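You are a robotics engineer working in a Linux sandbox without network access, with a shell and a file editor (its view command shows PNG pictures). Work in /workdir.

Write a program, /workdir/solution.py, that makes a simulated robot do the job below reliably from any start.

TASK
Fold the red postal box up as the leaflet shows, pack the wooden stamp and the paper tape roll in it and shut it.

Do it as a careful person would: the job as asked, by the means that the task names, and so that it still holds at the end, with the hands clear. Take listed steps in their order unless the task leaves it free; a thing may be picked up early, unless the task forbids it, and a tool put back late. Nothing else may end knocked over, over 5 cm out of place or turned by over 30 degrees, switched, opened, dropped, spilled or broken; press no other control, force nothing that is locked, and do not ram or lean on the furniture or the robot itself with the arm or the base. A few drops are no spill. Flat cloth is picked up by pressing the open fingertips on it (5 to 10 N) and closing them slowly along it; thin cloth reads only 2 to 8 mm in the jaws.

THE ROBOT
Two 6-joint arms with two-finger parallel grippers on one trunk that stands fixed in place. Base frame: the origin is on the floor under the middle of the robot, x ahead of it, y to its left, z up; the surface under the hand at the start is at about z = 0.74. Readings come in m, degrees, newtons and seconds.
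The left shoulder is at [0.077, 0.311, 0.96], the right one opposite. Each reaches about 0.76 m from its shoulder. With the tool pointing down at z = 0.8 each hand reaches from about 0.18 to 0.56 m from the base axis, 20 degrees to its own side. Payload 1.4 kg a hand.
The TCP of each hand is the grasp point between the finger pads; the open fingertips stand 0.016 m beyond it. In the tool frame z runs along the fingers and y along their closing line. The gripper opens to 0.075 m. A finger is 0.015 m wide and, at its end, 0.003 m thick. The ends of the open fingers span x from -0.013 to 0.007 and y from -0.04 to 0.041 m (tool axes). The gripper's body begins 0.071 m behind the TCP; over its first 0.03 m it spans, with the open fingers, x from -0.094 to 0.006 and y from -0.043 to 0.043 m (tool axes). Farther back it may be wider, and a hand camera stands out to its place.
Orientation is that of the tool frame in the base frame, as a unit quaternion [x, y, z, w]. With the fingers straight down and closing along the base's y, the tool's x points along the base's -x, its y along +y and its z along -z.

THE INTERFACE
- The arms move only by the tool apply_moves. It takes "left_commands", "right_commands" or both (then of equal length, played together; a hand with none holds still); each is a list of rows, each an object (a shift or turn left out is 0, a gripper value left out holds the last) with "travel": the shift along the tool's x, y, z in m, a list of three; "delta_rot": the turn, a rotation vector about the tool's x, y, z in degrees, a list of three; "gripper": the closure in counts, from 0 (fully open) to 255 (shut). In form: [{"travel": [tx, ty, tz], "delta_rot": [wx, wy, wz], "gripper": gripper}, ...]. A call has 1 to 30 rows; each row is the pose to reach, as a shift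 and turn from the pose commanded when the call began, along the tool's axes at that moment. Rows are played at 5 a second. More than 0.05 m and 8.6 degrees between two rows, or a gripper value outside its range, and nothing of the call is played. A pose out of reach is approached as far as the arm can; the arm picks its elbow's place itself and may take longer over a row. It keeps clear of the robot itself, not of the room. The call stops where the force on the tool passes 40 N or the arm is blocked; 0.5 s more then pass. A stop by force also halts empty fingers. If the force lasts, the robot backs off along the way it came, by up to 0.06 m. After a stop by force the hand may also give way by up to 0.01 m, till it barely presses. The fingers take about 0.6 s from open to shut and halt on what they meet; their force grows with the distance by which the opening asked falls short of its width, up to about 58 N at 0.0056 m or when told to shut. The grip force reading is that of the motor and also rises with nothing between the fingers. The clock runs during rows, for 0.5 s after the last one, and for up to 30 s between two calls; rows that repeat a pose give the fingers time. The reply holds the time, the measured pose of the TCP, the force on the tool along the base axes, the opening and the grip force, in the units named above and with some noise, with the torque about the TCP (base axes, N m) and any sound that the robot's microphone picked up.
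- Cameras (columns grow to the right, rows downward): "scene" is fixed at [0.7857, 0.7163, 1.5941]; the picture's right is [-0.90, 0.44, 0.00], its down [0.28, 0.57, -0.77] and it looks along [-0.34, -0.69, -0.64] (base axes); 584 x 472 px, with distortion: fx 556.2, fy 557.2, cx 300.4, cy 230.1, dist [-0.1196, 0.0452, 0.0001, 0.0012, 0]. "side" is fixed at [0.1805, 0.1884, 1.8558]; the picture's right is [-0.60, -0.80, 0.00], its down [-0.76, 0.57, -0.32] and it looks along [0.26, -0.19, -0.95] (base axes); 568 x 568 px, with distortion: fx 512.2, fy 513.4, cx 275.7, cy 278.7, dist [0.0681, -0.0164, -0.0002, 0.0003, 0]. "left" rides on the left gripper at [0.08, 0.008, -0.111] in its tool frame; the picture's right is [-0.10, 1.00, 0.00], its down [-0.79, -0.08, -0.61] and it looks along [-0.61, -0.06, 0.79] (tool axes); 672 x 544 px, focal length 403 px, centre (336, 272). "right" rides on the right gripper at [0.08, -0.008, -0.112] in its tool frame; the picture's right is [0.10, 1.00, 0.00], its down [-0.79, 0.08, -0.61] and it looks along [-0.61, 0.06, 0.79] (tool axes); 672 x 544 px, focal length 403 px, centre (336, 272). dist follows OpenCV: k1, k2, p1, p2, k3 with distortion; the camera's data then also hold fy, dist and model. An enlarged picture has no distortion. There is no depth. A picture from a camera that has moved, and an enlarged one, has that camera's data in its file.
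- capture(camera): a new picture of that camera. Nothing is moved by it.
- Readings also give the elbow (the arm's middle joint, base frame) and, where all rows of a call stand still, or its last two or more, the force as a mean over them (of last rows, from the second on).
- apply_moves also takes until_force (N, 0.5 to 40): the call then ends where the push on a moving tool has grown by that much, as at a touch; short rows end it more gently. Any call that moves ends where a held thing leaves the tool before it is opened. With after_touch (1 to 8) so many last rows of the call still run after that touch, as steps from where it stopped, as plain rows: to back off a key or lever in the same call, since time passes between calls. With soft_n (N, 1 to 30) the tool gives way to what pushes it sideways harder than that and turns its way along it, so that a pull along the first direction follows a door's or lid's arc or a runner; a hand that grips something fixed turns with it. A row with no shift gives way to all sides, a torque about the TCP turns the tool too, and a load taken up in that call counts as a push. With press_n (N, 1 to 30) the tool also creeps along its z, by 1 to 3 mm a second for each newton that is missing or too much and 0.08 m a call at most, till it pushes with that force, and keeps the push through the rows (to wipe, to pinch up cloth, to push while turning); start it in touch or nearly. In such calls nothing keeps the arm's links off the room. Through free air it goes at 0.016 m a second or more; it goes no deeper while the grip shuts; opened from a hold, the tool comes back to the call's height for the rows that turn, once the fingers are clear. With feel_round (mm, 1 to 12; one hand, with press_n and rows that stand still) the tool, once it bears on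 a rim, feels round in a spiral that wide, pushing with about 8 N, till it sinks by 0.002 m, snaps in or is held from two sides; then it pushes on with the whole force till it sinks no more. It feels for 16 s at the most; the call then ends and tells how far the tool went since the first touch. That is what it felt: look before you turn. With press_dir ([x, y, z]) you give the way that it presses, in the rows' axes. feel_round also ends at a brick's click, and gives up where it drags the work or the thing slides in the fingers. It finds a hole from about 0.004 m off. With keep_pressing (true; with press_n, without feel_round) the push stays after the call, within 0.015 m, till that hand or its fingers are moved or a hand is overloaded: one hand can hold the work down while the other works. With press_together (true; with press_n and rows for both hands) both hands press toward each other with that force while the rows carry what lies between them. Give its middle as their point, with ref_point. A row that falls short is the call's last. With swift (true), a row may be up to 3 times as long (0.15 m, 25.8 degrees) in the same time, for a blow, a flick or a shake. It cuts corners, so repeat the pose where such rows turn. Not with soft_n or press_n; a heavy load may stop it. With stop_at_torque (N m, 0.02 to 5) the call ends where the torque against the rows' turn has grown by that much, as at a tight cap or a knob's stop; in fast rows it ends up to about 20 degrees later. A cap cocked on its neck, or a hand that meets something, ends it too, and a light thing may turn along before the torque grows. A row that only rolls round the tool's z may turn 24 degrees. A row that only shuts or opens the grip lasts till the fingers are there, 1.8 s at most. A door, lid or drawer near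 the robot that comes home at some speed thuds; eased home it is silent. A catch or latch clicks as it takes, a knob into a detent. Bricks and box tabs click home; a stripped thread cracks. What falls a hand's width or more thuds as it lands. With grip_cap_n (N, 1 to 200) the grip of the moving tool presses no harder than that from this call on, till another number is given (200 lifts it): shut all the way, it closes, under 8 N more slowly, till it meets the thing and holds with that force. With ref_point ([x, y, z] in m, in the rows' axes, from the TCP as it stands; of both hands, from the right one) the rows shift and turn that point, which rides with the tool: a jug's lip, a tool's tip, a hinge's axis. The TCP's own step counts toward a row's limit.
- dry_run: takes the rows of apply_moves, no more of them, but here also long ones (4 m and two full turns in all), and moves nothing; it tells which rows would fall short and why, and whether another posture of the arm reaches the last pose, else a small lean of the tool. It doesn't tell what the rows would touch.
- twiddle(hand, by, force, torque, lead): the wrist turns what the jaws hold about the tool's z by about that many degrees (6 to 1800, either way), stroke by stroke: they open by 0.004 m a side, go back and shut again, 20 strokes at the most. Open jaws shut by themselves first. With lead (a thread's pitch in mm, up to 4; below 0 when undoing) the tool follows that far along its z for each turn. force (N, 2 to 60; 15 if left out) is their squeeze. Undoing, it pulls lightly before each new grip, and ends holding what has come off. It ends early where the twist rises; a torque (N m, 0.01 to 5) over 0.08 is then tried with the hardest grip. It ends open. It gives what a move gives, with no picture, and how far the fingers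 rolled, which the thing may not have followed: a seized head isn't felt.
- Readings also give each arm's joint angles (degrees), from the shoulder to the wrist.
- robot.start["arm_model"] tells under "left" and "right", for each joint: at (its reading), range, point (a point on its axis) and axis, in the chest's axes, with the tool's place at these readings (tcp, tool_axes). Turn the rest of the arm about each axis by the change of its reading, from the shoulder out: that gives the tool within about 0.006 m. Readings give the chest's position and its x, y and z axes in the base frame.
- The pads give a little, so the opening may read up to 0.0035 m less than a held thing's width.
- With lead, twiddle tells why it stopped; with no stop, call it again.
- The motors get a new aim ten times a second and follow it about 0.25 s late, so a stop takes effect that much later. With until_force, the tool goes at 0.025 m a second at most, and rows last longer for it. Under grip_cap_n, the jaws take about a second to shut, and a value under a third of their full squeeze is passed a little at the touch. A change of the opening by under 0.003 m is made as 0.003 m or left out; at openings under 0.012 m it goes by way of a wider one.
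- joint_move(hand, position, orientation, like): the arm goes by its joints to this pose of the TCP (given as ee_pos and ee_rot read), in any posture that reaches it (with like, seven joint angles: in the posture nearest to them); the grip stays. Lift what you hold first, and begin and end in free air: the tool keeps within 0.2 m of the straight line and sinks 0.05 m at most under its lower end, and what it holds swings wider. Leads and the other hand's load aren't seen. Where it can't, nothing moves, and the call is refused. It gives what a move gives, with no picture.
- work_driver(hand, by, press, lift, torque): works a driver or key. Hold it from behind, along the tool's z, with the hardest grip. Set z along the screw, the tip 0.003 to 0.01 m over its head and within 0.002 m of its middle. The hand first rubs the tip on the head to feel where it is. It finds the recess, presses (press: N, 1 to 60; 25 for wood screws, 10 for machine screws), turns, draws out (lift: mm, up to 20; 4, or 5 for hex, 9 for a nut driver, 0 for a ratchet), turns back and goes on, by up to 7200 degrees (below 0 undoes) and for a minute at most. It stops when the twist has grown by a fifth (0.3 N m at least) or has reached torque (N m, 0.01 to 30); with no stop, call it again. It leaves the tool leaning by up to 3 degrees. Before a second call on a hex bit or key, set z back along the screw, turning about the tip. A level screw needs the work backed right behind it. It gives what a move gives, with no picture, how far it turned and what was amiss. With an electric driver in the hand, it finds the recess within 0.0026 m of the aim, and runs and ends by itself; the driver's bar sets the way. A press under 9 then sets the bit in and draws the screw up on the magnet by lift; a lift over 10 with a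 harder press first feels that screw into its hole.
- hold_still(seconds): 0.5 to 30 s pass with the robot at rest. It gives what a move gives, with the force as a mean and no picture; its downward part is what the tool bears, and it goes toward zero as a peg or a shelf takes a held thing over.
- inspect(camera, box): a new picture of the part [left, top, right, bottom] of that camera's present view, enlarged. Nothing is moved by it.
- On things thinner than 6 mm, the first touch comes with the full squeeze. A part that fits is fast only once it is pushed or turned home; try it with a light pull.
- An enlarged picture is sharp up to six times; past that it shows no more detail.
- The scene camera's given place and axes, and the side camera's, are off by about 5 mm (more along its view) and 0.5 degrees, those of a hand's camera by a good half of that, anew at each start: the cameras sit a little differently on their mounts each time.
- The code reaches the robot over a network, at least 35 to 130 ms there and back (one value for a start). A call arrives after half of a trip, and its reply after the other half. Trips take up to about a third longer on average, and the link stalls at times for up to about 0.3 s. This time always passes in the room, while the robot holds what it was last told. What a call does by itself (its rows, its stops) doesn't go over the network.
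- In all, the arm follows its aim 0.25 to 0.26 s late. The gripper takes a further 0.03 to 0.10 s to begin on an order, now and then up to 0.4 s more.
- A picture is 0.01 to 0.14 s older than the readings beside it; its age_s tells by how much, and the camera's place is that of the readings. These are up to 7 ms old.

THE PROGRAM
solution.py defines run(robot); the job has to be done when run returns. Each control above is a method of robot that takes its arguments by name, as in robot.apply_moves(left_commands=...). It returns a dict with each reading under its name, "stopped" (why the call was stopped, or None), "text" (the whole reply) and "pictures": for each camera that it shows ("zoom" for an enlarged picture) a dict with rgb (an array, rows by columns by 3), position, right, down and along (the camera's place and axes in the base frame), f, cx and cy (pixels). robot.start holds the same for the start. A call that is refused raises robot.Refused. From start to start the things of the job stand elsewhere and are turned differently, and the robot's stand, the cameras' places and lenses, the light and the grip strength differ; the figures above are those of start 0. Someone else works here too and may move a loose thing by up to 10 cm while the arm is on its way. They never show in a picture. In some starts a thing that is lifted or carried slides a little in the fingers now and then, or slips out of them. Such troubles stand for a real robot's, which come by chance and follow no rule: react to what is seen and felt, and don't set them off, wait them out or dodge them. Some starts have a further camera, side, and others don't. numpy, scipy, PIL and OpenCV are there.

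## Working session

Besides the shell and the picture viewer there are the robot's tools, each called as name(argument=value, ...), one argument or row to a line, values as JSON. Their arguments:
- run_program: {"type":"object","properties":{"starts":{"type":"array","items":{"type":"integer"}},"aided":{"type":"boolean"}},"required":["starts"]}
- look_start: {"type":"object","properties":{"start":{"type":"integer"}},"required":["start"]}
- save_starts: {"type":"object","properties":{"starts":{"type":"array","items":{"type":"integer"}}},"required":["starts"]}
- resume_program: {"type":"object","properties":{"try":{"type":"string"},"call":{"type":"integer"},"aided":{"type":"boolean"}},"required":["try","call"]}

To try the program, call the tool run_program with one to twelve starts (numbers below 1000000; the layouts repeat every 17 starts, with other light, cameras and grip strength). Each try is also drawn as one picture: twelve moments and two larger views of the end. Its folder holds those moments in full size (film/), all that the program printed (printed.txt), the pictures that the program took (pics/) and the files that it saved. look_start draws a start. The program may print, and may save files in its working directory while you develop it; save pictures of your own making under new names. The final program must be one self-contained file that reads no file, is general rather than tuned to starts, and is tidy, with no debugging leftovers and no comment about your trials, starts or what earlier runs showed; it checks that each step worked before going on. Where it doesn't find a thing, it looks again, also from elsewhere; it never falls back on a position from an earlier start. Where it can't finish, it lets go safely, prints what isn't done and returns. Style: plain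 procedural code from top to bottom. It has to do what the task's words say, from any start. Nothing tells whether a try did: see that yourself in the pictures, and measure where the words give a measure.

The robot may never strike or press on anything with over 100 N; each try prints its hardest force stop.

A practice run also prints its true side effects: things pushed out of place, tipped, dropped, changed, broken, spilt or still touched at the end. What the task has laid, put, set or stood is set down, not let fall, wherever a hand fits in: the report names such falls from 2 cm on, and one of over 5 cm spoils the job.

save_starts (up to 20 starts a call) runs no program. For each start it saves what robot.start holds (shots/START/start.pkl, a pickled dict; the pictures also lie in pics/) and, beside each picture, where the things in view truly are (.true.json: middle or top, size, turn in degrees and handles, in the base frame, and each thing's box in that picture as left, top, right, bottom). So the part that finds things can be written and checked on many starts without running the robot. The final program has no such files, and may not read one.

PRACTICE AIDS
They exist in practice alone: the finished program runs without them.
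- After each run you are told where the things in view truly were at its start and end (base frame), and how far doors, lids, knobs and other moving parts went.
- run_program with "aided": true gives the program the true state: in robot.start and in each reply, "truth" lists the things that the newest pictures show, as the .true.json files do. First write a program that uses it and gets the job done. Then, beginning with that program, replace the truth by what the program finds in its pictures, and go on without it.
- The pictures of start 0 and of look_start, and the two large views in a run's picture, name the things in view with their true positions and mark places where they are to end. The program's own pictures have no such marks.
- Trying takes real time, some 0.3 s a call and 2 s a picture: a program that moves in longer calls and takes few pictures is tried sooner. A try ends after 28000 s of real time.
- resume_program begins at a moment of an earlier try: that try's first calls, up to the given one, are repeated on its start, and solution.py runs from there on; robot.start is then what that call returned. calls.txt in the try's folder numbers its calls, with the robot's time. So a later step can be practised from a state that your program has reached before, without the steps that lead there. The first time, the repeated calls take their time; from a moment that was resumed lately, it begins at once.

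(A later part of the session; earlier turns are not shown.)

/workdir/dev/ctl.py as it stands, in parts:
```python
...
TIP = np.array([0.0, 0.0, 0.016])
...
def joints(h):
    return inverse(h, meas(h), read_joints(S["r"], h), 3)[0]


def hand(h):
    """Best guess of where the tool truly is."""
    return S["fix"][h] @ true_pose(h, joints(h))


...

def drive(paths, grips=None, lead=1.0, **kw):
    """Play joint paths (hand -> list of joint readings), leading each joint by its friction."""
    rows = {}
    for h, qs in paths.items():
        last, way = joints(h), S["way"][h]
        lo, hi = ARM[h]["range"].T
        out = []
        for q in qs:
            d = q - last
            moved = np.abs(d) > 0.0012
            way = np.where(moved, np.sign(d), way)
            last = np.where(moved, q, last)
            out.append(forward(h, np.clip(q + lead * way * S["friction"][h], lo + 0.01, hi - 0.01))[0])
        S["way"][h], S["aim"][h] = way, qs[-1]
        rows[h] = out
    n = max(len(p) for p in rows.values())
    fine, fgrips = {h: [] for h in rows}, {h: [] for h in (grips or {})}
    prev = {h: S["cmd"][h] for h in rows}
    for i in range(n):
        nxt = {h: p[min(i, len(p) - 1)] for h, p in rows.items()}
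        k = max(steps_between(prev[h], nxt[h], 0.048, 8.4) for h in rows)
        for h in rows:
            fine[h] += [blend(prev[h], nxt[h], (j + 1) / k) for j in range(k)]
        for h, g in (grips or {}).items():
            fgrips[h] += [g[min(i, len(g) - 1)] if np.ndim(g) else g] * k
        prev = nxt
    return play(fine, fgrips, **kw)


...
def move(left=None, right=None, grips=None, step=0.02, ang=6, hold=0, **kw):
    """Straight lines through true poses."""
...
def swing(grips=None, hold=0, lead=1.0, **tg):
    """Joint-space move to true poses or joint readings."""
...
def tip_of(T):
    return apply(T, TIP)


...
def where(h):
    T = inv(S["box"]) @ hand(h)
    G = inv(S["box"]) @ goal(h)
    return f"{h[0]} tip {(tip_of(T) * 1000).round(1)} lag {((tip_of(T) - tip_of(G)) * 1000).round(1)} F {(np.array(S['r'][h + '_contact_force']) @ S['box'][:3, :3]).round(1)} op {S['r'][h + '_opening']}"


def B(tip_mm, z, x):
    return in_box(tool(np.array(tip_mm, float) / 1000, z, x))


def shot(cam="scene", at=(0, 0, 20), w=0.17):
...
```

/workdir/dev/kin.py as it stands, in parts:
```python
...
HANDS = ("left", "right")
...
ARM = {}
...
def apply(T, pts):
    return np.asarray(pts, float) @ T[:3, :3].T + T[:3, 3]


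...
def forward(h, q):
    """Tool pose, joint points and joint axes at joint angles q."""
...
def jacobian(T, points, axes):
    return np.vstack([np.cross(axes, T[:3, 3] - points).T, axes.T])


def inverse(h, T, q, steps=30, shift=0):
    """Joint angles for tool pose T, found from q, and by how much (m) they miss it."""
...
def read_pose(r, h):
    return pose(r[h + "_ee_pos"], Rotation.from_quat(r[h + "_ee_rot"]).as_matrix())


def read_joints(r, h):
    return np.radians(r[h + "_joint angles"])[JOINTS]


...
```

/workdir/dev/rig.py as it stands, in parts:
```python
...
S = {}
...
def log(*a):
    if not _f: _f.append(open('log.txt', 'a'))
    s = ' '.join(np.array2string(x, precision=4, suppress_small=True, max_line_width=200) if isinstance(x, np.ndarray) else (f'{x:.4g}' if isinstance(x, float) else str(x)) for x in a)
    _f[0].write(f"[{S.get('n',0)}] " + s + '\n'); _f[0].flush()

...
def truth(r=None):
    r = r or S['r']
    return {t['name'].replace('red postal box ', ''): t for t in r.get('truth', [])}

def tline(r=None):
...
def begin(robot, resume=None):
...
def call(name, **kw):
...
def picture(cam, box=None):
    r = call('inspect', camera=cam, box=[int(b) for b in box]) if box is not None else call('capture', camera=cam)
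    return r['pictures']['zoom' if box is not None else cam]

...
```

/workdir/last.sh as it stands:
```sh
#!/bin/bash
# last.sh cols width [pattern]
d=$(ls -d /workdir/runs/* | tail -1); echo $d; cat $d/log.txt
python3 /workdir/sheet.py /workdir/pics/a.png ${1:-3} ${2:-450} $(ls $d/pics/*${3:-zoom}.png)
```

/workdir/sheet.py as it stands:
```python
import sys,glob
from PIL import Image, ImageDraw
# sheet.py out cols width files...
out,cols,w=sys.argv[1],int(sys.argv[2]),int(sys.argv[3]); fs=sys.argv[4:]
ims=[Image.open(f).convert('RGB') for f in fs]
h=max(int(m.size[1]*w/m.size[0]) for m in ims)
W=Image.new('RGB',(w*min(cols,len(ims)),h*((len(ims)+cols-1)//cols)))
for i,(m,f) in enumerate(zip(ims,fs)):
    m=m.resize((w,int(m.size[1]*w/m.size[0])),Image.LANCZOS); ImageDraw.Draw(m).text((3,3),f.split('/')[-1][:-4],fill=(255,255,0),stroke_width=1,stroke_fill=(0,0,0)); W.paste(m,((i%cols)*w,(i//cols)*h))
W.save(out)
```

```bash
cd /workdir; ./last.sh; head -3 $(ls -d runs/* | tail -1)/calls.txt;  tail -1 $(ls -d runs/* | tail -1)/calls.txt
```

```text
/workdir/runs/011_start0
[46] open 55 r tip [   0.5 -117.9   32.5] lag [ 0.5 -2.1  2.8] F [-0.7 -1.7  3.6] op 0.0746
[47] r tip [   4.8 -104.8   32.8] lag [ 4.8 -7.   2.1] F [ 1.2 -6.6  3.2] op 0.0746 box=[0.391, -0.015, 0.741],-7,t0
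[48] r tip [  -2.9 -104.6   33.3] lag [-2.9 -6.8 -2.4] F [ 0.8 -4.2 -1.2] op 0.0748 box=[0.391, -0.015, 0.741],-7,t0
[49] r tip [  -1.6 -103.9   34.1] lag [-1.6 -6.1 -5.6] F [ 1.2 -2.2 -0.8] op 0.0747 box=[0.391, -0.015, 0.741],-7,t0
[50] r tip [ -2.  -99.6  40. ] lag [-2.  -1.8 -4.7] F [ 1.   0.9 -0.5] op 0.0747 box=[0.391, -0.015, 0.741],-7,t0
[51] box=[0.391, -0.015, 0.741],-7,t0
[53] open 35 r tip [   1.8 -106.5   22.4] lag [ 1.8 -0.2  2.2] F [ 0.6 -1.1  2.9] op 0.0746
[54] r tip [  0.5 -95.8  21.6] lag [ 0.5 -7.5  0.4] F [-1.9 -3.3  2.1] op 0.0747 box=[0.391, -0.015, 0.741],-7,t0
[55] r tip [ -1.9 -95.5  22.2] lag [-1.9 -7.2 -4. ] F [ 0.3 -2.  -0.7] op 0.0748 box=[0.391, -0.015, 0.741],-7,t0
[56] r tip [ -2.5 -93.4  26.3] lag [-2.5 -5.1 -3.9] F [ 0.9  0.6 -0.8] op 0.0747 box=[0.391, -0.015, 0.741],-7,t0
[57] r tip [ -1.8 -88.8  33.3] lag [-1.8 -0.5 -1.9] F [-0.2 -0.3 -2.1] op 0.0747 box=[0.391, -0.015, 0.741],-7,t0
[58] box=[0.391, -0.015, 0.741],-7,t0
[60] open 15 r tip [   1.6 -100.8    9.7] lag [ 1.6 -0.1  1.7] F [-0.9 -1.3  0.6] op 0.0747
[61] r tip [ -1.4 -91.3   8.6] lag [-1.4 -8.7 -0.4] F [-2.6 -1.2  2.4] op 0.0747 box=[0.391, -0.016, 0.741],-7,t0
[62] r tip [ -2.1 -90.9   9.8] lag [-2.1 -8.3 -4.2] F [ 0.5 -1.6 -1.6] op 0.0748 box=[0.391, -0.016, 0.741],-7,t0 Rside=1
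[63] r tip [ -3.  -89.8  12.3] lag [-3.  -7.2 -5.7] F [ 0.8 -0.9 -0.7] op 0.0747 box=[0.391, -0.016, 0.741],-7,t0
[64] r tip [ -0.5 -86.1  20. ] lag [-0.5 -3.5 -3. ] F [ 0.3 -1.1 -0.9] op 0.0747 box=[0.391, -0.016, 0.741],-7,t0
[65] box=[0.391, -0.016, 0.741],-7,t0
[67] shut 15 r tip [   1.7 -140.1   -1.1] lag [ 1.7 -2.1  0.9] F [-0.3 -1.7  3.3] op 0.0
[68] r tip [  -1.  -129.5   -0.9] lag [-1.  -9.5  0.1] F [-1.9 -3.9  2.2] op 0.0 box=[0.391, -0.016, 0.741],-7,t0
[69] r tip [  -4.8 -129.4    0.8] lag [-4.8 -9.4 -3.2] F [-0.4 -2.8 -1.2] op 0.0 box=[0.391, -0.016, 0.741],-7,t0
[70] r tip [  -5.6 -126.2    3.6] lag [-5.6 -6.2 -4.4] F [ 0.6 -0.8 -1.5] op 0.0 box=[0.391, -0.016, 0.741],-7,t0
[71] r tip [  -2.9 -122.9    9.4] lag [-2.9 -2.9 -3.6] F [ 2.2 -0.6 -1.8] op 0.0 box=[0.391, -0.016, 0.741],-7,t0
[72] box=[0.391, -0.016, 0.741],-7,t0
[74] shut 0 r tip [   1.  -139.6   -1.1] lag [ 1.  -1.6  0.9] F [-0.6 -0.4  0.6] op 0.0
[75] r tip [  -1.5 -131.3   -1. ] lag [ -1.5 -11.3  -0. ] F [-1.1 -3.3  0. ] op 0.0 box=[0.391, -0.016, 0.741],-7,t0
[76] r tip [  -1.9 -130.8   -0.4] lag [ -1.9 -10.8  -4.4] F [ 0.6 -3.7 -2.2] op 0.0 box=[0.391, -0.016, 0.741],-7,t0
[77] r tip [  -2.2 -130.7    2.3] lag [ -2.2 -10.7  -5.7] F [ 0.7 -2.9 -2.1] op 0.0 box=[0.391, -0.016, 0.741],-7,t0 Rside=2
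[78] r tip [  -2.  -124.7    9.1] lag [-2.  -4.7 -3.9] F [ 0.3 -0.1 -1.4] op 0.0 box=[0.391, -0.016, 0.741],-7,t0 Rside=1
[79] box=[0.391, -0.017, 0.741],-7,t0 Rside=1
1 2.0 s apply_moves
2 5.7 s apply_moves
3 5.8 s capture
79 129.1 s apply_moves
```

```bash
cd /workdir; cat > e6.py <<'E'
import sys; sys.path.insert(0,'/workdir/dev')
from kin import *
import pickle,glob
for h in HANDS:
    X=[];Y=[]
    for f in glob.glob('runs/009*/st/*.pkl')+glob.glob('runs/01[01]*/st/*.pkl'):
        st=pickle.load(open(f,'rb')); S=st['S']; ARM.update(st['ARM']); r=S['r']
        q=inverse(h,read_pose(r,h),read_joints(r,h))[0]; qc=inverse(h,S['cmd'][h],q)[0]
        J=jacobian(*forward(h,q)); tau=J.T@np.r_[r[h+'_contact_force'],r[h+'_wrist_torque']]
        X.append(q-qc);Y.append(tau)
    X=np.array(X);Y=np.array(Y)
    for j in range(6):
        c=np.polyfit(X[:,j],Y[:,j],1); print(h,j,c.round(2),np.std(Y[:,j]-np.polyval(c,X[:,j])).round(2),np.std(Y[:,j]).round(2))
E
python3 e6.py
```

```text
left 0 [55.22 -0.28] 0.34 0.49
left 1 [70.56  0.08] 0.62 1.91
left 2 [71.48 -0.23] 0.29 0.77
left 3 [4.25 0.07] 0.27 0.29
left 4 [14.28  0.02] 0.13 0.27
left 5 [7.02 0.04] 0.07 0.09
right 0 [50.06  0.06] 0.32 0.57
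right 1 [15.4  -0.09] 0.4 0.46
right 2 [47.63 -0.08] 0.35 0.53
right 3 [ 2.58 -0.  ] 0.36 0.36
right 4 [1.246e+01 1.000e-02] 0.16 0.23
right 5 [ 5.22 -0.01] 0.05 0.07
```

```bash
cd /workdir; cat > e6.py <<'E'
import sys; sys.path.insert(0,'/workdir/dev')
from kin import *
import pickle,glob
np.set_printoptions(suppress=True,linewidth=200)
for h,ns in (('left',range(43,64)),('right',(47,48,50)),('right',range(61,64))):
    X=[];Y=[]
    for n in ns:
        st=pickle.load(open(f'runs/010_start0/st/{n}.pkl','rb')); S=st['S']; ARM.update(st['ARM']); r=S['r']
        q=inverse(h,read_pose(r,h),read_joints(r,h))[0]; qc=inverse(h,S['cmd'][h],q)[0]
        J=jacobian(*forward(h,q)); tau=J.T@np.r_[r.get(h+'_mean force',r[h+'_contact_force']),r[h+'_wrist_torque']]
        X.append(q-qc);Y.append(tau)
    X=np.mean(X,0);Y=np.mean(Y,0)
    print(h,np.degrees(X).round(2),Y.round(2),(Y/X).round(0))
E
python3 e6.py
```

```text
left [-0.47 -3.16 -0.84  2.8  -1.82  0.45] [-0.85 -3.82 -1.23  0.3  -0.5   0.14] [105.  69.  84.   6.  16.  18.]
right [-1.87 -0.4   0.22  1.65  0.68 -1.23] [-2.11 -0.95  0.3   0.43  0.32 -0.19] [ 65. 134.  77.  15.  27.   9.]
right [ 0.19  0.71  0.54 -0.63  0.58  0.16] [ 0.    0.27 -0.04 -0.15  0.17 -0.01] [ 1. 22. -4. 14. 17. -5.]
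```

```bash
cd /workdir; python3 - <<'E'
s=open('dev/ctl.py').read()
s=s.replace('''def drive(paths, grips=None, lead=1.0, **kw):''','''STIFFNESS = np.array([80.0, 80.0, 80.0, 10.0, 11.0, 10.0])


def yield_to(h, q, force, at=TIP):
    """By how much the soft joints give way when the point `at` of the tool pushes with this force."""
    F, points, axes = forward(h, q)
    return np.cross(axes, apply(F, at) - points) @ force / STIFFNESS


def drive(paths, grips=None, lead=1.0, push={}, at={}, **kw):''')
s=s.replace('''        for q in qs:
            d = q - last''','''        force = np.asarray(push.get(h, np.zeros(3)), float) @ S["box"][:3, :3].T
        for i, q in enumerate(qs):
            f = force[min(i, len(force) - 1)] if force.ndim == 2 else force
            d = q - last''')
s=s.replace('''np.clip(q + lead * way * S["friction"][h], lo''','''np.clip(q + lead * way * S["friction"][h] + yield_to(h, q, f, at.get(h, TIP)), lo''')
open('dev/ctl.py','w').write(s)
E
cat > solution.py <<'E'
import sys; sys.path.insert(0,'/workdir/dev')
from ctl import *
def run(robot):
    begin(robot,(9,36))
    zl=[0.2,-0.5,-1]; zr=[0,0.1,-1]; x=[-1,0,0]
    swing(left=B((0,60,60),zl,x),right=B((0,-140,50),zr,x),grips={'left':255,'right':255})
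    move(left=B((0,60,12),zl,x),right=B((0,-140,10),zr,x),step=0.01)
    move(left=B((0,60,3),zl,x),right=B((0,-138,0),zr,x),step=0.003,hold=3,push={'left':[[0,0,-k] for k in (0,0,1,3,6,12,20)]})
    log(where('left'),where('right'))
    shot('side')
    log(tline())
    for F in (6,10,14):
        move(right=B((0,-131,0),zr,x),step=0.003,hold=4,push={'right':[[0,F*k,-1] for k in (0,0,0,0.2,0.5,0.8,1)]})
        log(F,where('right'),tline())
        for z in (2,4,7,10):
            move(right=B((0,-131+z*z/94,z),zr,x),step=0.001,hold=1,push={'right':[0,F,0.2*F]})
            log(where('right'),tline())
            if truth()['right side']['now']<z*0.4-2: break
        else: break
        move(right=[B((0,-140,12),zr,x),B((0,-138,0),zr,x)],step=0.005)
    shot('side')
    for a in (20,30,45,60,75,90,105,120):
        r=np.radians(a); R=49 if a<40 else 42
        F=F*0.5
        move(right=B((0,-81.6-R*np.cos(r)-2.5*np.sin(r),1.4+R*np.sin(r)-2),zr,x),step=0.003,hold=1,push={'right':[0,F*np.cos(r),-F*np.sin(r)]})
        log(a,where('right'),tline())
    shot('side')
    move(right=B((0,-130,60),zr,x),step=0.01,hold=1)
    log(where('right'),tline())
    call('hold_still',seconds=10)
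    log(where('right'),tline())
    shot('side')
E
```

```text
(no output)
```

resume_program(
  try="009_start0",
  call=36,
  aided=true,
)

```text
start 0: the program ran to its end; ended at 121 s after 32 calls; force stops 0; side effects: kit box is still touched; picture: runs/012_start0/film.png
truly, at the start (base frame, m): red postal box middle [0.389, -0.012, 0.741], turned -97.0 degrees; wooden stamp middle [0.374, 0.184, 0.749], turned -5.0 degrees; red postal box inside top [0.391, -0.012, 0.743], turned -97.0 degrees; paper tape roll middle [0.388, -0.258, 0.749], turned 84.0 degrees; red postal box right side middle [0.375, -0.117, 0.741], turned to -0.0 degrees (shut 90.0, open 0.0); red postal box right front ear middle [0.281, -0.104, 0.741], turned to -0.0 degrees (shut 90.0, open 0.0); red postal box right back ear middle [0.467, -0.128, 0.741], turned to 0.0 degrees (shut 90.0, open 0.0); red postal box front wall middle [0.296, 0.0, 0.741], turned to -0.0 degrees (shut 90.0, open 0.0); red postal box wall top middle [0.269, 0.003, 0.741], turned to -0.0 degrees (shut 90.0, open 0.0); red postal box back wall middle [0.481, -0.024, 0.741], turned to -0.0 degrees (shut 90.0, open 0.0); red postal box right lid wing middle [0.559, -0.13, 0.741], turned to 0.0 degrees (shut 90.0, open 0.0); red postal box inner wall middle [0.242, 0.007, 0.741], turned to 0.0 degrees (shut 90.0, open 0.0); red postal box lid middle [0.569, -0.035, 0.741], turned to 0.0 degrees (shut 90.0, open 0.0); red postal box left side middle [0.402, 0.093, 0.741], turned to -0.0 degrees (shut 90.0, open 0.0); red postal box left front ear middle [0.308, 0.105, 0.741], turned to -0.0 degrees (shut 90.0, open 0.0); red postal box left back ear middle [0.494, 0.081, 0.741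], turned to 0.0 degrees (shut 90.0, open 0.0)
truly, at the end (base frame, m): red postal box middle [0.389, -0.012, 0.741], turned -97.0 degrees; wooden stamp middle [0.374, 0.184, 0.749], turned -5.0 degrees; red postal box inside top [0.39, -0.012, 0.743], turned -97.0 degrees; paper tape roll middle [0.388, -0.258, 0.749], turned 84.0 degrees; red postal box left side middle [0.402, 0.093, 0.741], turned to 0.1 degrees (shut 90.0, open 0.0); red postal box right side middle [0.375, -0.117, 0.742], turned to -0.0 degrees (shut 90.0, open 0.0); red postal box left front ear middle [0.308, 0.105, 0.742], turned to 0.0 degrees (shut 90.0, open 0.0); red postal box left back ear middle [0.494, 0.081, 0.742], turned to 0.1 degrees (shut 90.0, open 0.0); red postal box front wall middle [0.296, 0.0, 0.742], turned to 0.0 degrees (shut 90.0, open 0.0); red postal box back wall middle [0.481, -0.024, 0.741], turned to 0.1 degrees (shut 90.0, open 0.0); red postal box right front ear middle [0.281, -0.104, 0.742], turned to 0.0 degrees (shut 90.0, open 0.0); red postal box right back ear middle [0.467, -0.128, 0.742], turned to 0.1 degrees (shut 90.0, open 0.0); red postal box wall top middle [0.269, 0.004, 0.742], turned to -0.0 degrees (shut 90.0, open 0.0); red postal box inner wall middle [0.242, 0.007, 0.742], turned to -0.0 degrees (shut 90.0, open 0.0); red postal box left lid wing middle [0.584, 0.059, 0.741], turned to 0.0 degrees (shut 90.0, open 0.0); red postal box lid middle [0.569, -0.035, 0.742], turned to -0.1 degrees (shut 90.0, open 0.0)
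truly, parts that move: red postal box right side turns from 90 (shut) to 0 (open) degrees: -0 at the start, -0 to 0.4 on the way, -0 at the end; red postal box right front ear turns from 90 (shut) to 0 (open) degrees: -0 at the start, -0 to -0 on the way, 0 at the end; red postal box right back ear turns from 90 (shut) to 0 (open) degrees: 0 at the start, 0 to 0.1 on the way, 0.1 at the end; red postal box front wall turns from 90 (shut) to 0 (open) degrees: -0 at the start, -0 to -0 on the way, 0 at the end; red postal box wall top turns from 90 (shut) to 0 (open) degrees: -0 at the start, -0 to -0 on the way, -0 at the end; red postal box back wall turns from 90 (shut) to 0 (open) degrees: -0 at the start, -0 to 0.1 on the way, 0.1 at the end; red postal box right lid wing turns from 90 (shut) to 0 (open) degrees: 0 at the start, 0 to 0 on the way, -0 at the end; red postal box inner wall turns from 90 (shut) to 0 (open) degrees: 0 at the start, 0 to 0 on the way, -0 at the end
```

```bash
cd /workdir; ./last.sh 4 400
```

```text
/workdir/runs/012_start0
[39] l tip [-3.8 64.7 -1.7] lag [-3.8  4.7 -4.7] F [ 0.1 -0.5 22. ] op 0.0 r tip [   0.9 -139.4    0.6] lag [ 0.9 -1.4  0.6] F [-1.3 -0.1  0.5] op 0.0
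[40] box=[0.389, -0.012, 0.741],-7,t0
[41] 6 r tip [  -2.2 -126.7    0. ] lag [-2.2  4.3  0. ] F [-2.9 -6.2  0.2] op 0.0 box=[0.389, -0.012, 0.741],-7,t0
[42] r tip [   2.1 -111.9    4.9] lag [ 2.1 19.1  2.9] F [-0.2 -0.2 -1.6] op 0.0 box=[0.389, -0.012, 0.741],-7,t0
[43] r tip [   5.9 -109.     8.2] lag [ 5.9 21.8  4.2] F [ 1.  -0.1 -1.6] op 0.0 box=[0.389, -0.012, 0.741],-7,t0
[44] r tip [   9.  -106.    11.5] lag [ 9.  24.5  4.5] F [-0.3  0.5 -1.8] op 0.0 box=[0.389, -0.012, 0.741],-7,t0
[46] 10 r tip [  -2.3 -125.1    0.5] lag [-2.3  5.9  0.5] F [ -3.6 -10.3   1.8] op 0.0 box=[0.389, -0.012, 0.741],-7,t0
[47] r tip [  8.4 -91.5  11.3] lag [ 8.4 39.4  9.3] F [ 2.4 -0.7 -2.2] op 0.0 box=[0.389, -0.012, 0.741],-7,t0
[48] r tip [ 11.6 -85.8  15.3] lag [11.6 45.1 11.3] F [ 0.3 -0.3 -1.1] op 0.0 box=[0.389, -0.012, 0.741],-7,t0
[49] r tip [ 13.7 -83.5  20.8] lag [13.7 47.  13.8] F [ 0.5 -0.4 -1.1] op 0.0 box=[0.389, -0.012, 0.741],-7,t0
[51] 14 r tip [ 16.5 -61.3  18. ] lag [16.5 69.7 18. ] F [ 1.8  0.  -1.2] op 0.0 box=[0.389, -0.012, 0.741],-7,t0
[52] r tip [ 18.5 -60.6  23.9] lag [18.5 70.4 21.9] F [ 0.1  0.1 -1.5] op 0.0 box=[0.389, -0.012, 0.741],-7,t0
[53] r tip [ 19.9 -61.   27.6] lag [20.  69.8 23.6] F [ 0.6  0.5 -2.5] op 0.0 box=[0.389, -0.012, 0.741],-7,t0
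[54] r tip [ 18.5 -60.2  29.5] lag [18.5 70.3 22.5] F [ 0.1 -0.2 -1.2] op 0.0 box=[0.389, -0.012, 0.741],-7,t0
[57] 20 r tip [  5.4 -99.9  16.3] lag [ 5.4 28.6  0.1] F [ 0.5 -0.2 -0.6] op 0.0 box=[0.389, -0.012, 0.741],-7,t0
[58] 30 r tip [   0.1 -113.2   19.1] lag [ 0.1 12.1 -4.8] F [-0.9 -0.  -2.9] op 0.0 box=[0.389, -0.012, 0.741],-7,t0
[59] 45 r tip [  -0.2 -111.4   25.6] lag [-0.2  1.6 -3.5] F [-0.4 -1.6 -0.4] op 0.0 box=[0.389, -0.012, 0.741],-7,t0
[60] 60 r tip [  -3.4 -105.3   31.4] lag [-3.4 -0.5 -4.4] F [-0.2 -1.3 -1.4] op 0.0 box=[0.389, -0.012, 0.741],-7,t0
[61] 75 r tip [ -3.  -96.8  37.4] lag [-3.  -1.9 -2.6] F [-0.7 -1.2 -0.4] op 0.0 box=[0.389, -0.012, 0.741],-7,t0
[62] 90 r tip [ -1.5 -85.6  41. ] lag [-1.5 -1.5 -0.4] F [-1.9 -1.8  0. ] op 0.0 box=[0.389, -0.012, 0.741],-7,t0
[63] 105 r tip [ -1.  -75.7  39.2] lag [-1.  -2.6 -0.8] F [-3.  -2.4  0. ] op 0.0 box=[0.389, -0.012, 0.741],-7,t0
[64] 120 r tip [ -1.8 -65.   36.1] lag [-1.8 -2.2  0.3] F [-1.9 -2.   0.1] op 0.0 box=[0.389, -0.012, 0.741],-7,t0
[66] r tip [  -0.6 -130.    59.1] lag [-0.6  0.  -0.9] F [ 1.8  0.5 -0.5] op 0.0 box=[0.389, -0.012, 0.741],-7,t0
[67] r tip [  -0.9 -130.4   59.3] lag [-0.9 -0.4 -0.7] F [1.6 0.5 0. ] op 0.0 box=[0.389, -0.012, 0.741],-7,t0
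```

```bash
cd /workdir; cat > solution.py <<'E'
import sys; sys.path.insert(0,'/workdir/dev')
from ctl import *
def lower(p,z,x,up=(0,0,1)):
    T=B(p,z,x)
    s=np.sign(T[:3,1]@S['box'][:3,:3]@np.array(up,float))
    T[:3,3]+=s*0.0387*T[:3,1]
    return T
def run(robot):
    begin(robot,(12,40))
    x=[-1,0,0]
    for name,tilt,g,F in (('open',62,0,3),('open',30,0,3),('shut',0,255,3)):
        z=[0,np.sin(np.radians(tilt)),-np.cos(np.radians(tilt))]
        P=(lambda p: lower(p,z,x)) if g==0 else (lambda p: B(p,z,x))
        box=[295,190,395,271] if g else [190,185,290,266]
        move(right=P((-50,-145,30)),grips={'right':g},hold=2)
        move(right=[P((-50,-140,5)),P((-50,-138,-1))],step=0.004,hold=1)
        move(right=P((-50,-129,-1)),step=0.002,hold=3,push={'right':[[0,F*k,-1] for k in (0,0,0,0,0,0.5,0.8,1)]})
        log(name,tilt,where('right'))
        picture('right',box); 
        for zz in (1,2,3,4,6):
            move(right=P((-50,-129,zz)),step=0.001,hold=1,push={'right':[0,F,0]},lead=0.7)
            if zz in (2,4,6): picture('right',box)
            log(where('right'),tline())
        move(right=[P((-50,-140,13))],step=0.01,hold=1)
        log(tline())
E
```

```text
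(no output)
```

resume_program(
  try="012_start0",
  call=40,
  aided=true,
)

```text
start 0: the program ran to its end; ended at 114 s after 39 calls; force stops 0; side effects: kit box is still touched; picture: runs/013_start0/film.png
truly, at the start (base frame, m): red postal box middle [0.389, -0.012, 0.741], turned -97.0 degrees; wooden stamp middle [0.374, 0.184, 0.749], turned -5.0 degrees; red postal box inside top [0.391, -0.012, 0.743], turned -97.0 degrees; paper tape roll middle [0.388, -0.258, 0.749], turned 84.0 degrees; red postal box right side middle [0.375, -0.117, 0.741], turned to -0.0 degrees (shut 90.0, open 0.0); red postal box right front ear middle [0.281, -0.104, 0.741], turned to -0.0 degrees (shut 90.0, open 0.0); red postal box right back ear middle [0.467, -0.128, 0.741], turned to 0.0 degrees (shut 90.0, open 0.0); red postal box front wall middle [0.296, 0.0, 0.741], turned to -0.0 degrees (shut 90.0, open 0.0); red postal box wall top middle [0.269, 0.003, 0.741], turned to -0.0 degrees (shut 90.0, open 0.0); red postal box back wall middle [0.481, -0.024, 0.741], turned to -0.0 degrees (shut 90.0, open 0.0); red postal box right lid wing middle [0.559, -0.13, 0.741], turned to 0.0 degrees (shut 90.0, open 0.0); red postal box inner wall middle [0.242, 0.007, 0.741], turned to 0.0 degrees (shut 90.0, open 0.0); red postal box lid middle [0.569, -0.035, 0.741], turned to 0.0 degrees (shut 90.0, open 0.0); red postal box left side middle [0.402, 0.093, 0.741], turned to -0.0 degrees (shut 90.0, open 0.0); red postal box left front ear middle [0.308, 0.105, 0.741], turned to -0.0 degrees (shut 90.0, open 0.0); red postal box left back ear middle [0.494, 0.081, 0.741], turned to 0.0 degrees (shut 90.0, open 0.0)
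truly, at the end (base frame, m): red postal box middle [0.389, -0.012, 0.741], turned -97.0 degrees; wooden stamp middle [0.374, 0.184, 0.749], turned -5.0 degrees; red postal box inside top [0.39, -0.012, 0.743], turned -97.0 degrees; paper tape roll middle [0.388, -0.259, 0.749], turned 84.0 degrees; red postal box left side middle [0.402, 0.093, 0.741], turned to 0.1 degrees (shut 90.0, open 0.0); red postal box right front ear middle [0.281, -0.104, 0.742], turned to 0.0 degrees (shut 90.0, open 0.0); red postal box right side middle [0.375, -0.117, 0.742], turned to 1.3 degrees (shut 90.0, open 0.0); red postal box left front ear middle [0.308, 0.105, 0.742], turned to 0.0 degrees (shut 90.0, open 0.0); red postal box left back ear middle [0.494, 0.081, 0.742], turned to 0.1 degrees (shut 90.0, open 0.0); red postal box front wall middle [0.296, 0.0, 0.742], turned to 0.0 degrees (shut 90.0, open 0.0); red postal box back wall middle [0.481, -0.024, 0.741], turned to 0.1 degrees (shut 90.0, open 0.0); red postal box wall top middle [0.269, 0.004, 0.742], turned to -0.0 degrees (shut 90.0, open 0.0); red postal box right back ear middle [0.467, -0.128, 0.742], turned to 0.0 degrees (shut 90.0, open 0.0); red postal box inner wall middle [0.242, 0.007, 0.742], turned to -0.0 degrees (shut 90.0, open 0.0); red postal box left lid wing middle [0.584, 0.059, 0.741], turned to 0.0 degrees (shut 90.0, open 0.0); red postal box lid middle [0.569, -0.035, 0.742], turned to -0.1 degrees (shut 90.0, open 0.0)
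truly, parts that move: red postal box right side turns from 90 (shut) to 0 (open) degrees: -0 at the start, -0 to 1.5 on the way, 1.3 at the end; red postal box right front ear turns from 90 (shut) to 0 (open) degrees: -0 at the start, -0 to -0 on the way, 0 at the end; red postal box right back ear turns from 90 (shut) to 0 (open) degrees: 0 at the start, 0 to 0 on the way, 0 at the end; red postal box front wall turns from 90 (shut) to 0 (open) degrees: -0 at the start, -0 to -0 on the way, 0 at the end; red postal box wall top turns from 90 (shut) to 0 (open) degrees: -0 at the start, -0 to -0 on the way, -0 at the end; red postal box back wall turns from 90 (shut) to 0 (open) degrees: -0 at the start, -0 to 0.1 on the way, 0.1 at the end; red postal box right lid wing turns from 90 (shut) to 0 (open) degrees: 0 at the start, 0 to 0 on the way, -0 at the end; red postal box inner wall turns from 90 (shut) to 0 (open) degrees: 0 at the start, 0 to 0 on the way, -0 at the end
```

```bash
cd /workdir; ./last.sh 4 400 | sed 's/box=.*t0//'
```

```text
/workdir/runs/013_start0
[43] open 62 r tip [ -46.9 -112.1   34.9] lag [ 3.1 -1.3  1.8] F [-0.7 -1.7  2. ] op 0.0749
[45] r tip [ -48.8 -110.6   35.5] lag [1.2 0.2 0.4] F [ 1.5 -0.5 -3.5] op 0.075 
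[47] r tip [ -50.2 -109.1   36.1] lag [-0.2  1.7 -0.1] F [ 1.2  0.4 -1.3] op 0.075 
[48] r tip [ -53.2 -110.2   36.5] lag [-3.2  0.7 -0.6] F [ 0.7 -0.4 -1.5] op 0.075 
[50] r tip [ -52.2 -110.6   37.1] lag [-2.2  0.2 -1.1] F [ 0.5  0.2 -1. ] op 0.075 
[52] r tip [ -52.3 -109.6   38.1] lag [-2.3  1.2 -2.1] F [ 0.3  0.3 -1.7] op 0.075 
[53] 
[56] open 30 r tip [-47.6 -93.2  19. ] lag [2.4 2.3 0.6] F [-0.2 -1.3  3.1] op 0.075
[58] r tip [-50.8 -93.8  20.2] lag [-0.8  1.6 -0.1] F [-0.4 -1.8 -0.7] op 0.075 
[60] r tip [-51.2 -93.1  20.2] lag [-1.2  2.4 -1.2] F [ 0.8 -0.5 -1.9] op 0.075 
[61] r tip [-51.  -93.2  20.4] lag [-1.   2.3 -1.9] F [-0.7 -1.3 -1.5] op 0.075 
[63] r tip [-50.1 -92.7  22. ] lag [-0.1  2.8 -1.3] F [ 0.3  0.  -0.9] op 0.075 
[65] r tip [-48.5 -91.6  24.2] lag [ 1.5  3.9 -1.1] F [ 1.1  0.7 -1.7] op 0.075 
[66] 
[69] shut 0 r tip [ -49.8 -127.9   -0.5] lag [0.2 1.1 0.5] F [-1.9 -3.7  3.4] op 0.0
[71] r tip [ -49.2 -127.8    0.1] lag [ 0.8  1.2 -0.9] F [-0.2 -2.4 -0.2] op 0.0 
[73] r tip [ -49.2 -127.9    0.3] lag [ 0.8  1.1 -1.7] F [ 1.  -1.3 -1.8] op 0.0 
[74] r tip [ -49.2 -127.9    0.4] lag [ 0.8  1.1 -2.6] F [ 0.8 -1.7 -1.6] op 0.0 
[76] r tip [ -49.2 -127.8    0.4] lag [ 0.8  1.2 -3.6] F [-0.3 -2.3 -1.6] op 0.0 
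[78] r tip [ -49.3 -127.7    1.7] lag [ 0.7  1.3 -4.3] F [-1.  -1.6 -2.1] op 0.0  Rside=2
[79]  Rside=1
```

View /workdir/pics/a.png

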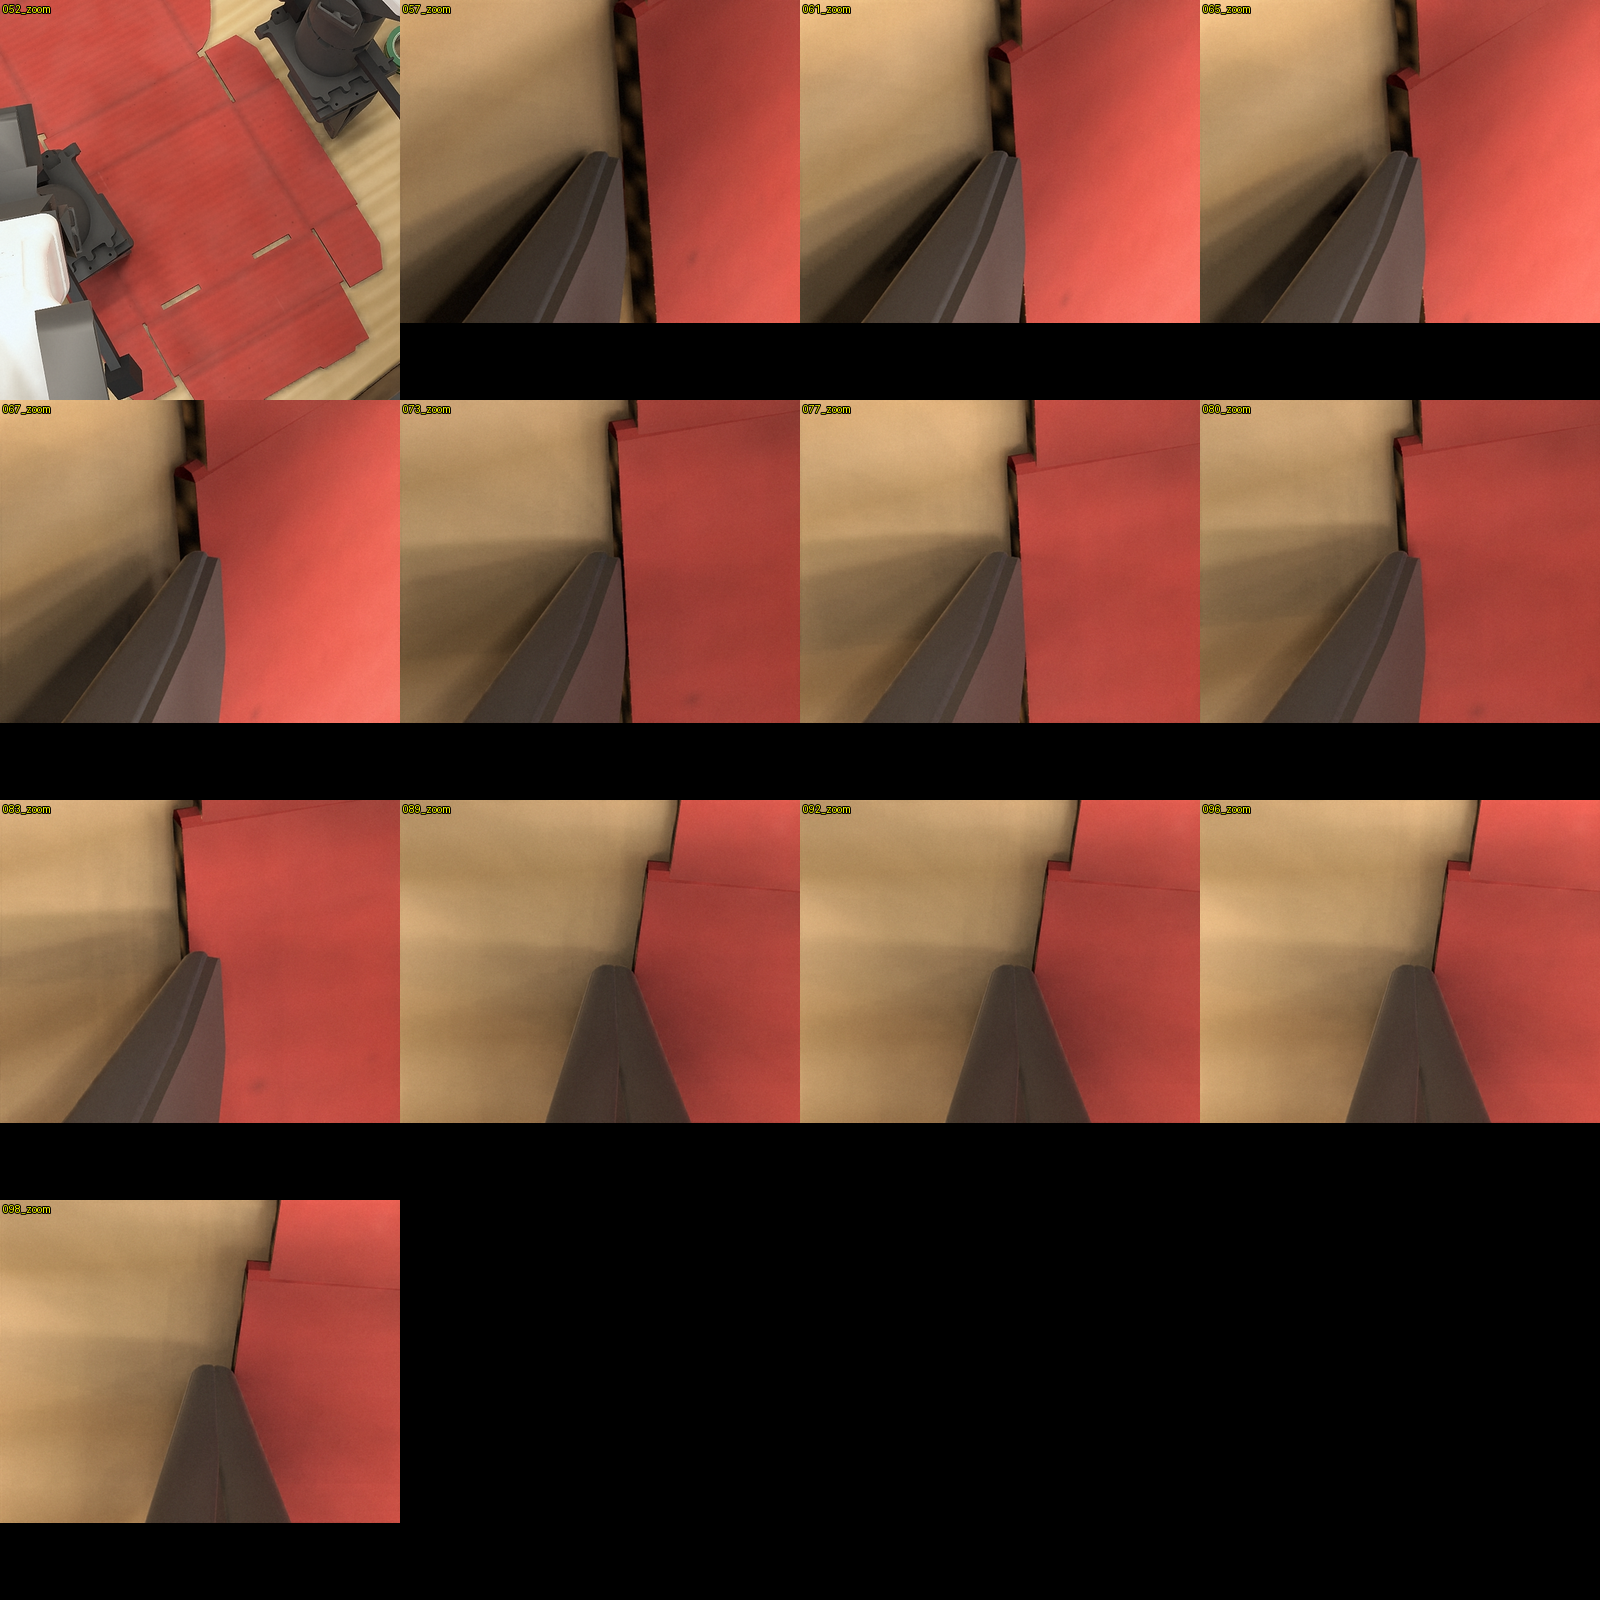

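```bash
cd /workdir; cat > solution.py <<'E'
import sys; sys.path.insert(0,'/workdir/dev')
from ctl import *
def lower(p,z,x,up=(0,0,1)):
    T=B(p,z,x)
    s=np.sign(T[:3,1]@S['box'][:3,:3]@np.array(up,float))
    T[:3,3]+=s*0.0387*T[:3,1]
    return T
def run(robot):
    begin(robot,(12,40))
    x=[-1,0,0]
    for name,tilt,g,F in (('shut',0,255,3),('shut',8,255,6),('open',12,0,5),('open',35,0,5),('open',60,0,5)):
        z=[0,np.sin(np.radians(tilt)),-np.cos(np.radians(tilt))]
        P=(lambda p: lower(p,z,x)) if g==0 else (lambda p: B(p,z,x))
        box=[295,190,395,271] if g else [190,185,290,266]
        move(right=P((20,-145,30)),grips={'right':g},hold=2)
        move(right=[P((20,-140,5)),P((20,-138,-1))],step=0.004,hold=1)
        move(right=P((20,-126,-1.5)),step=0.002,hold=3,push={'right':[[0,F*k,-1] for k in (0,0,0,0,0,0.5,0.8,1)]})
        log(name,tilt,F,where('right'))
        best=0;out=[]
        z0=tip_of(inv(S['box'])@hand('right'))
        for zz in np.arange(0,21,1.5):
            move(right=P((20,-126+zz*zz/94,zz)),step=0.0005,push={'right':[0,F,0]},lead=0.8)
            a=truth()['right side']['now']; best=max(a,best)
            t=(tip_of(inv(S['box'])@hand('right'))-z0)*1000
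            out.append(f"({t[1]:.1f},{t[2]:.1f} F{S['r']['right_contact_force'][1]:.0f} a{a})")
            if t[2]>a*0.82+5: break
        log(' '.join(out))
        move(right=[P((20,-145,20))],step=0.01,hold=1)
        log(tline())
        if truth()['right side']['now']>5: break
    shot('side')
E
```

```text
(no output)
```

resume_program(
  try="012_start0",
  call=40,
  aided=true,
)

```text
start 0: the program ran to its end; ended at 177 s after 69 calls; force stops 0; side effects: kit box is still touched; picture: runs/014_start0/film.png
truly, at the start (base frame, m): red postal box middle [0.389, -0.012, 0.741], turned -97.0 degrees; wooden stamp middle [0.374, 0.184, 0.749], turned -5.0 degrees; red postal box inside top [0.391, -0.012, 0.743], turned -97.0 degrees; paper tape roll middle [0.388, -0.258, 0.749], turned 84.0 degrees; red postal box right side middle [0.375, -0.117, 0.741], turned to -0.0 degrees (shut 90.0, open 0.0); red postal box right front ear middle [0.281, -0.104, 0.741], turned to -0.0 degrees (shut 90.0, open 0.0); red postal box right back ear middle [0.467, -0.128, 0.741], turned to 0.0 degrees (shut 90.0, open 0.0); red postal box front wall middle [0.296, 0.0, 0.741], turned to -0.0 degrees (shut 90.0, open 0.0); red postal box wall top middle [0.269, 0.003, 0.741], turned to -0.0 degrees (shut 90.0, open 0.0); red postal box back wall middle [0.481, -0.024, 0.741], turned to -0.0 degrees (shut 90.0, open 0.0); red postal box right lid wing middle [0.559, -0.13, 0.741], turned to 0.0 degrees (shut 90.0, open 0.0); red postal box inner wall middle [0.242, 0.007, 0.741], turned to 0.0 degrees (shut 90.0, open 0.0); red postal box lid middle [0.569, -0.035, 0.741], turned to 0.0 degrees (shut 90.0, open 0.0); red postal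 box left side middle [0.402, 0.093, 0.741], turned to -0.0 degrees (shut 90.0, open 0.0); red postal box left front ear middle [0.308, 0.105, 0.741], turned to -0.0 degrees (shut 90.0, open 0.0); red postal box left back ear middle [0.494, 0.081, 0.741], turned to 0.0 degrees (shut 90.0, open 0.0)
truly, at the end (base frame, m): red postal box middle [0.389, -0.011, 0.741], turned -97.0 degrees; wooden stamp middle [0.374, 0.184, 0.749], turned -5.0 degrees; red postal box inside top [0.391, -0.011, 0.743], turned -97.0 degrees; paper tape roll middle [0.388, -0.258, 0.749], turned 84.0 degrees; red postal box left side middle [0.402, 0.094, 0.742], turned to 0.1 degrees (shut 90.0, open 0.0); red postal box right side middle [0.376, -0.116, 0.742], turned to 0.9 degrees (shut 90.0, open 0.0); red postal box left front ear middle [0.308, 0.106, 0.742], turned to 0.0 degrees (shut 90.0, open 0.0); red postal box right back ear middle [0.468, -0.127, 0.742], turned to 0.0 degrees (shut 90.0, open 0.0); red postal box left back ear middle [0.494, 0.082, 0.742], turned to 0.1 degrees (shut 90.0, open 0.0); red postal box front wall middle [0.296, 0.001, 0.742], turned to 0.0 degrees (shut 90.0, open 0.0); red postal box back wall middle [0.482, -0.022, 0.741], turned to 0.1 degrees (shut 90.0, open 0.0); red postal box right front ear middle [0.282, -0.104, 0.742], turned to -0.0 degrees (shut 90.0, open 0.0); red postal box wall top middle [0.269, 0.004, 0.742], turned to -0.0 degrees (shut 90.0, open 0.0); red postal box inner wall middle [0.243, 0.007, 0.742], turned to -0.0 degrees (shut 90.0, open 0.0); red postal box right lid wing middle [0.56, -0.128, 0.742], turned to -0.0 degrees (shut 90.0, open 0.0); red postal box left lid wing middle [0.584, 0.061, 0.742],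 turned to 0.0 degrees (shut 90.0, open 0.0)
truly, parts that move: red postal box right side turns from 90 (shut) to 0 (open) degrees: -0 at the start, -0 to 7.1 on the way, 0.9 at the end; red postal box right front ear turns from 90 (shut) to 0 (open) degrees: -0 at the start, -0 to -0 on the way, -0 at the end; red postal box right back ear turns from 90 (shut) to 0 (open) degrees: 0 at the start, 0 to 0 on the way, 0 at the end; red postal box front wall turns from 90 (shut) to 0 (open) degrees: -0 at the start, -0 to -0 on the way, 0 at the end; red postal box wall top turns from 90 (shut) to 0 (open) degrees: -0 at the start, -0 to -0 on the way, -0 at the end; red postal box back wall turns from 90 (shut) to 0 (open) degrees: -0 at the start, -0 to 0.1 on the way, 0.1 at the end; red postal box right lid wing turns from 90 (shut) to 0 (open) degrees: 0 at the start, 0 to 0 on the way, -0 at the end; red postal box inner wall turns from 90 (shut) to 0 (open) degrees: 0 at the start, 0 to 0 on the way, -0 at the end
```

```bash
cd /workdir; ./last.sh 4 400 | sed 's/box=.*t0//'
```

```text
/workdir/runs/014_start0
[43] shut 0 3 r tip [  19.2 -127.5   -0.7] lag [-0.8 -1.5  0.8] F [-1.4 -5.1  0.8] op 0.0
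[55] (-0.2,0.5 F-4 a0.3) (-0.1,0.8 F-3 a0.4) (0.2,1.1 F-2 a0.6) (0.2,2.3 F-3 a2.2) (0.5,4.1 F-2 a4.1) (0.5,4.3 F-3 a4.1) (0.6,4.6 F-4 a4.6) (0.7,5.1 F-3 a5.1) (0.6,5.8 F-3 a5.6) (1.1,7.0 F-3 a6.9) (1.3,7.4 F-3 a7.1) (15.9,14.9 F-0 a0.5)
[56] 
[59] shut 8 6 r tip [  16.9 -125.7   -0.8] lag [-3.1  0.3  0.7] F [-2.2 -6.5  0.9] op 0.0
[69] (-0.0,0.9 F-7 a0.1) (0.0,1.4 F-7 a0.7) (-0.0,1.7 F-6 a0.9) (0.1,2.0 F-5 a1.1) (-0.0,2.1 F-6 a1.3) (0.3,3.0 F-6 a2.1) (0.6,3.4 F-6 a2.9) (0.6,4.7 F-5 a4.2) (0.7,5.4 F-6 a5.0) (21.8,14.9 F0 a0.6)
[70]  Rside=1
[73] open 12 5 r tip [ 19.4 -87.    7.3] lag [-0.6  1.2  0.8] F [-3.7 -5.9  1.3] op 0.075
[84] (0.0,0.8 F-4 a0.4) (0.0,1.0 F-2 a0.4) (0.1,1.1 F-3 a0.5) (0.1,1.2 F-3 a0.6) (0.3,1.3 F-5 a0.8) (0.2,2.7 F-4 a2.2) (0.2,3.7 F-3 a3.3) (0.4,3.8 F-4 a3.4) (0.2,4.5 F-4 a4.3) (0.6,6.3 F-4 a6.7) (16.7,14.5 F-0 a0.5)
[85] 
[88] open 35 5 r tip [ 22.7 -92.9  22.4] lag [2.7 1.4 1.7] F [-1.5 -5.2  2.8] op 0.075
[93] (0.1,0.7 F-4 a0.4) (0.0,0.8 F-3 a0.4) (0.0,1.0 F-3 a0.5) (-0.1,1.9 F-3 a0.7) (6.6,7.0 F-1 a0.1)
[94] 
[97] open 60 5 r tip [  21.  -105.5   35. ] lag [1.  1.1 3. ] F [ 0.3 -6.2  4.5] op 0.075
[107] (-0.0,0.6 F-5 a0.0) (-0.1,0.7 F-4 a0.0) (-0.0,0.9 F-3 a0.0) (-0.0,0.9 F-2 a-0.0) (0.4,2.3 F-2 a0.1) (0.6,3.2 F-4 a1.2) (0.9,4.4 F-3 a2.1) (0.8,4.4 F-3 a2.3) (1.1,5.5 F-4 a3.6) (7.3,14.9 F-0 a0.9)
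[108]  Rside=1
```

```bash
cd /workdir; python3 - <<'E'
s=open('dev/ctl.py').read()
s=s.replace('''last, way = joints(h), S["way"][h]''','''last, way = S["aim"][h] if h in push else joints(h), S["way"][h]''')
open('dev/ctl.py','w').write(s)
E
cat > solution.py <<'E'
import sys; sys.path.insert(0,'/workdir/dev')
from ctl import *
def lower(p,z,x,up=(0,0,1)):
    T=B(p,z,x)
    s=np.sign(T[:3,1]@S['box'][:3,:3]@np.array(up,float))
    T[:3,3]+=s*0.0387*T[:3,1]
    return T
def run(robot):
    begin(robot,(12,40))
    x=[-1,0,0]
    S['friction']['right']=np.radians([0.2,0.85,0.5,0.5,0.6,0.5])
    for name,tilt,g,F in (('open',5,0,4),('open',5,0,9),('shut',-3,255,4),('shut',5,255,9),('open',20,0,9)):
        z=[0,np.sin(np.radians(tilt)),-np.cos(np.radians(tilt))]
        P=(lambda p: lower(p,z,x,(0,1,0))) if g==0 else (lambda p: B(p,z,x))
        box=[295,190,395,271] if g else [190,185,290,266]
        move(right=P((20,-145,30)),grips={'right':g},hold=2)
        move(right=[P((20,-140,5)),P((20,-138,-1))],step=0.004,hold=1)
        move(right=P((20,-127,-1.5)),step=0.002,hold=3,push={'right':[[0,F*k,-2] for k in (0,0,0,0,0,0.5,0.8,1)]})
        log(name,tilt,F,where('right'))
        z0=tip_of(inv(S['box'])@hand('right'))
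        for zs in (np.arange(0,9.,1),np.arange(9,14.,1),np.arange(14,19.,1),np.arange(19,30.,2)):
            move(right=[P((20,-127+zz*zz/94,zz)) for zz in zs],push={'right':[0,F,0]})
            a=truth()['right side']['now']
            t=(tip_of(inv(S['box'])@hand('right'))-z0)*1000
            log(zs[-1],t.round(1),a,where('right'))
            if t[2]>a*0.82+5: break
            picture('right',box)
        move(right=[P((20,-145,30))],step=0.01,hold=1)
        log(tline())
        if truth()['right side']['now']>5: break
    shot('side')
E
```

```text
(no output)
```

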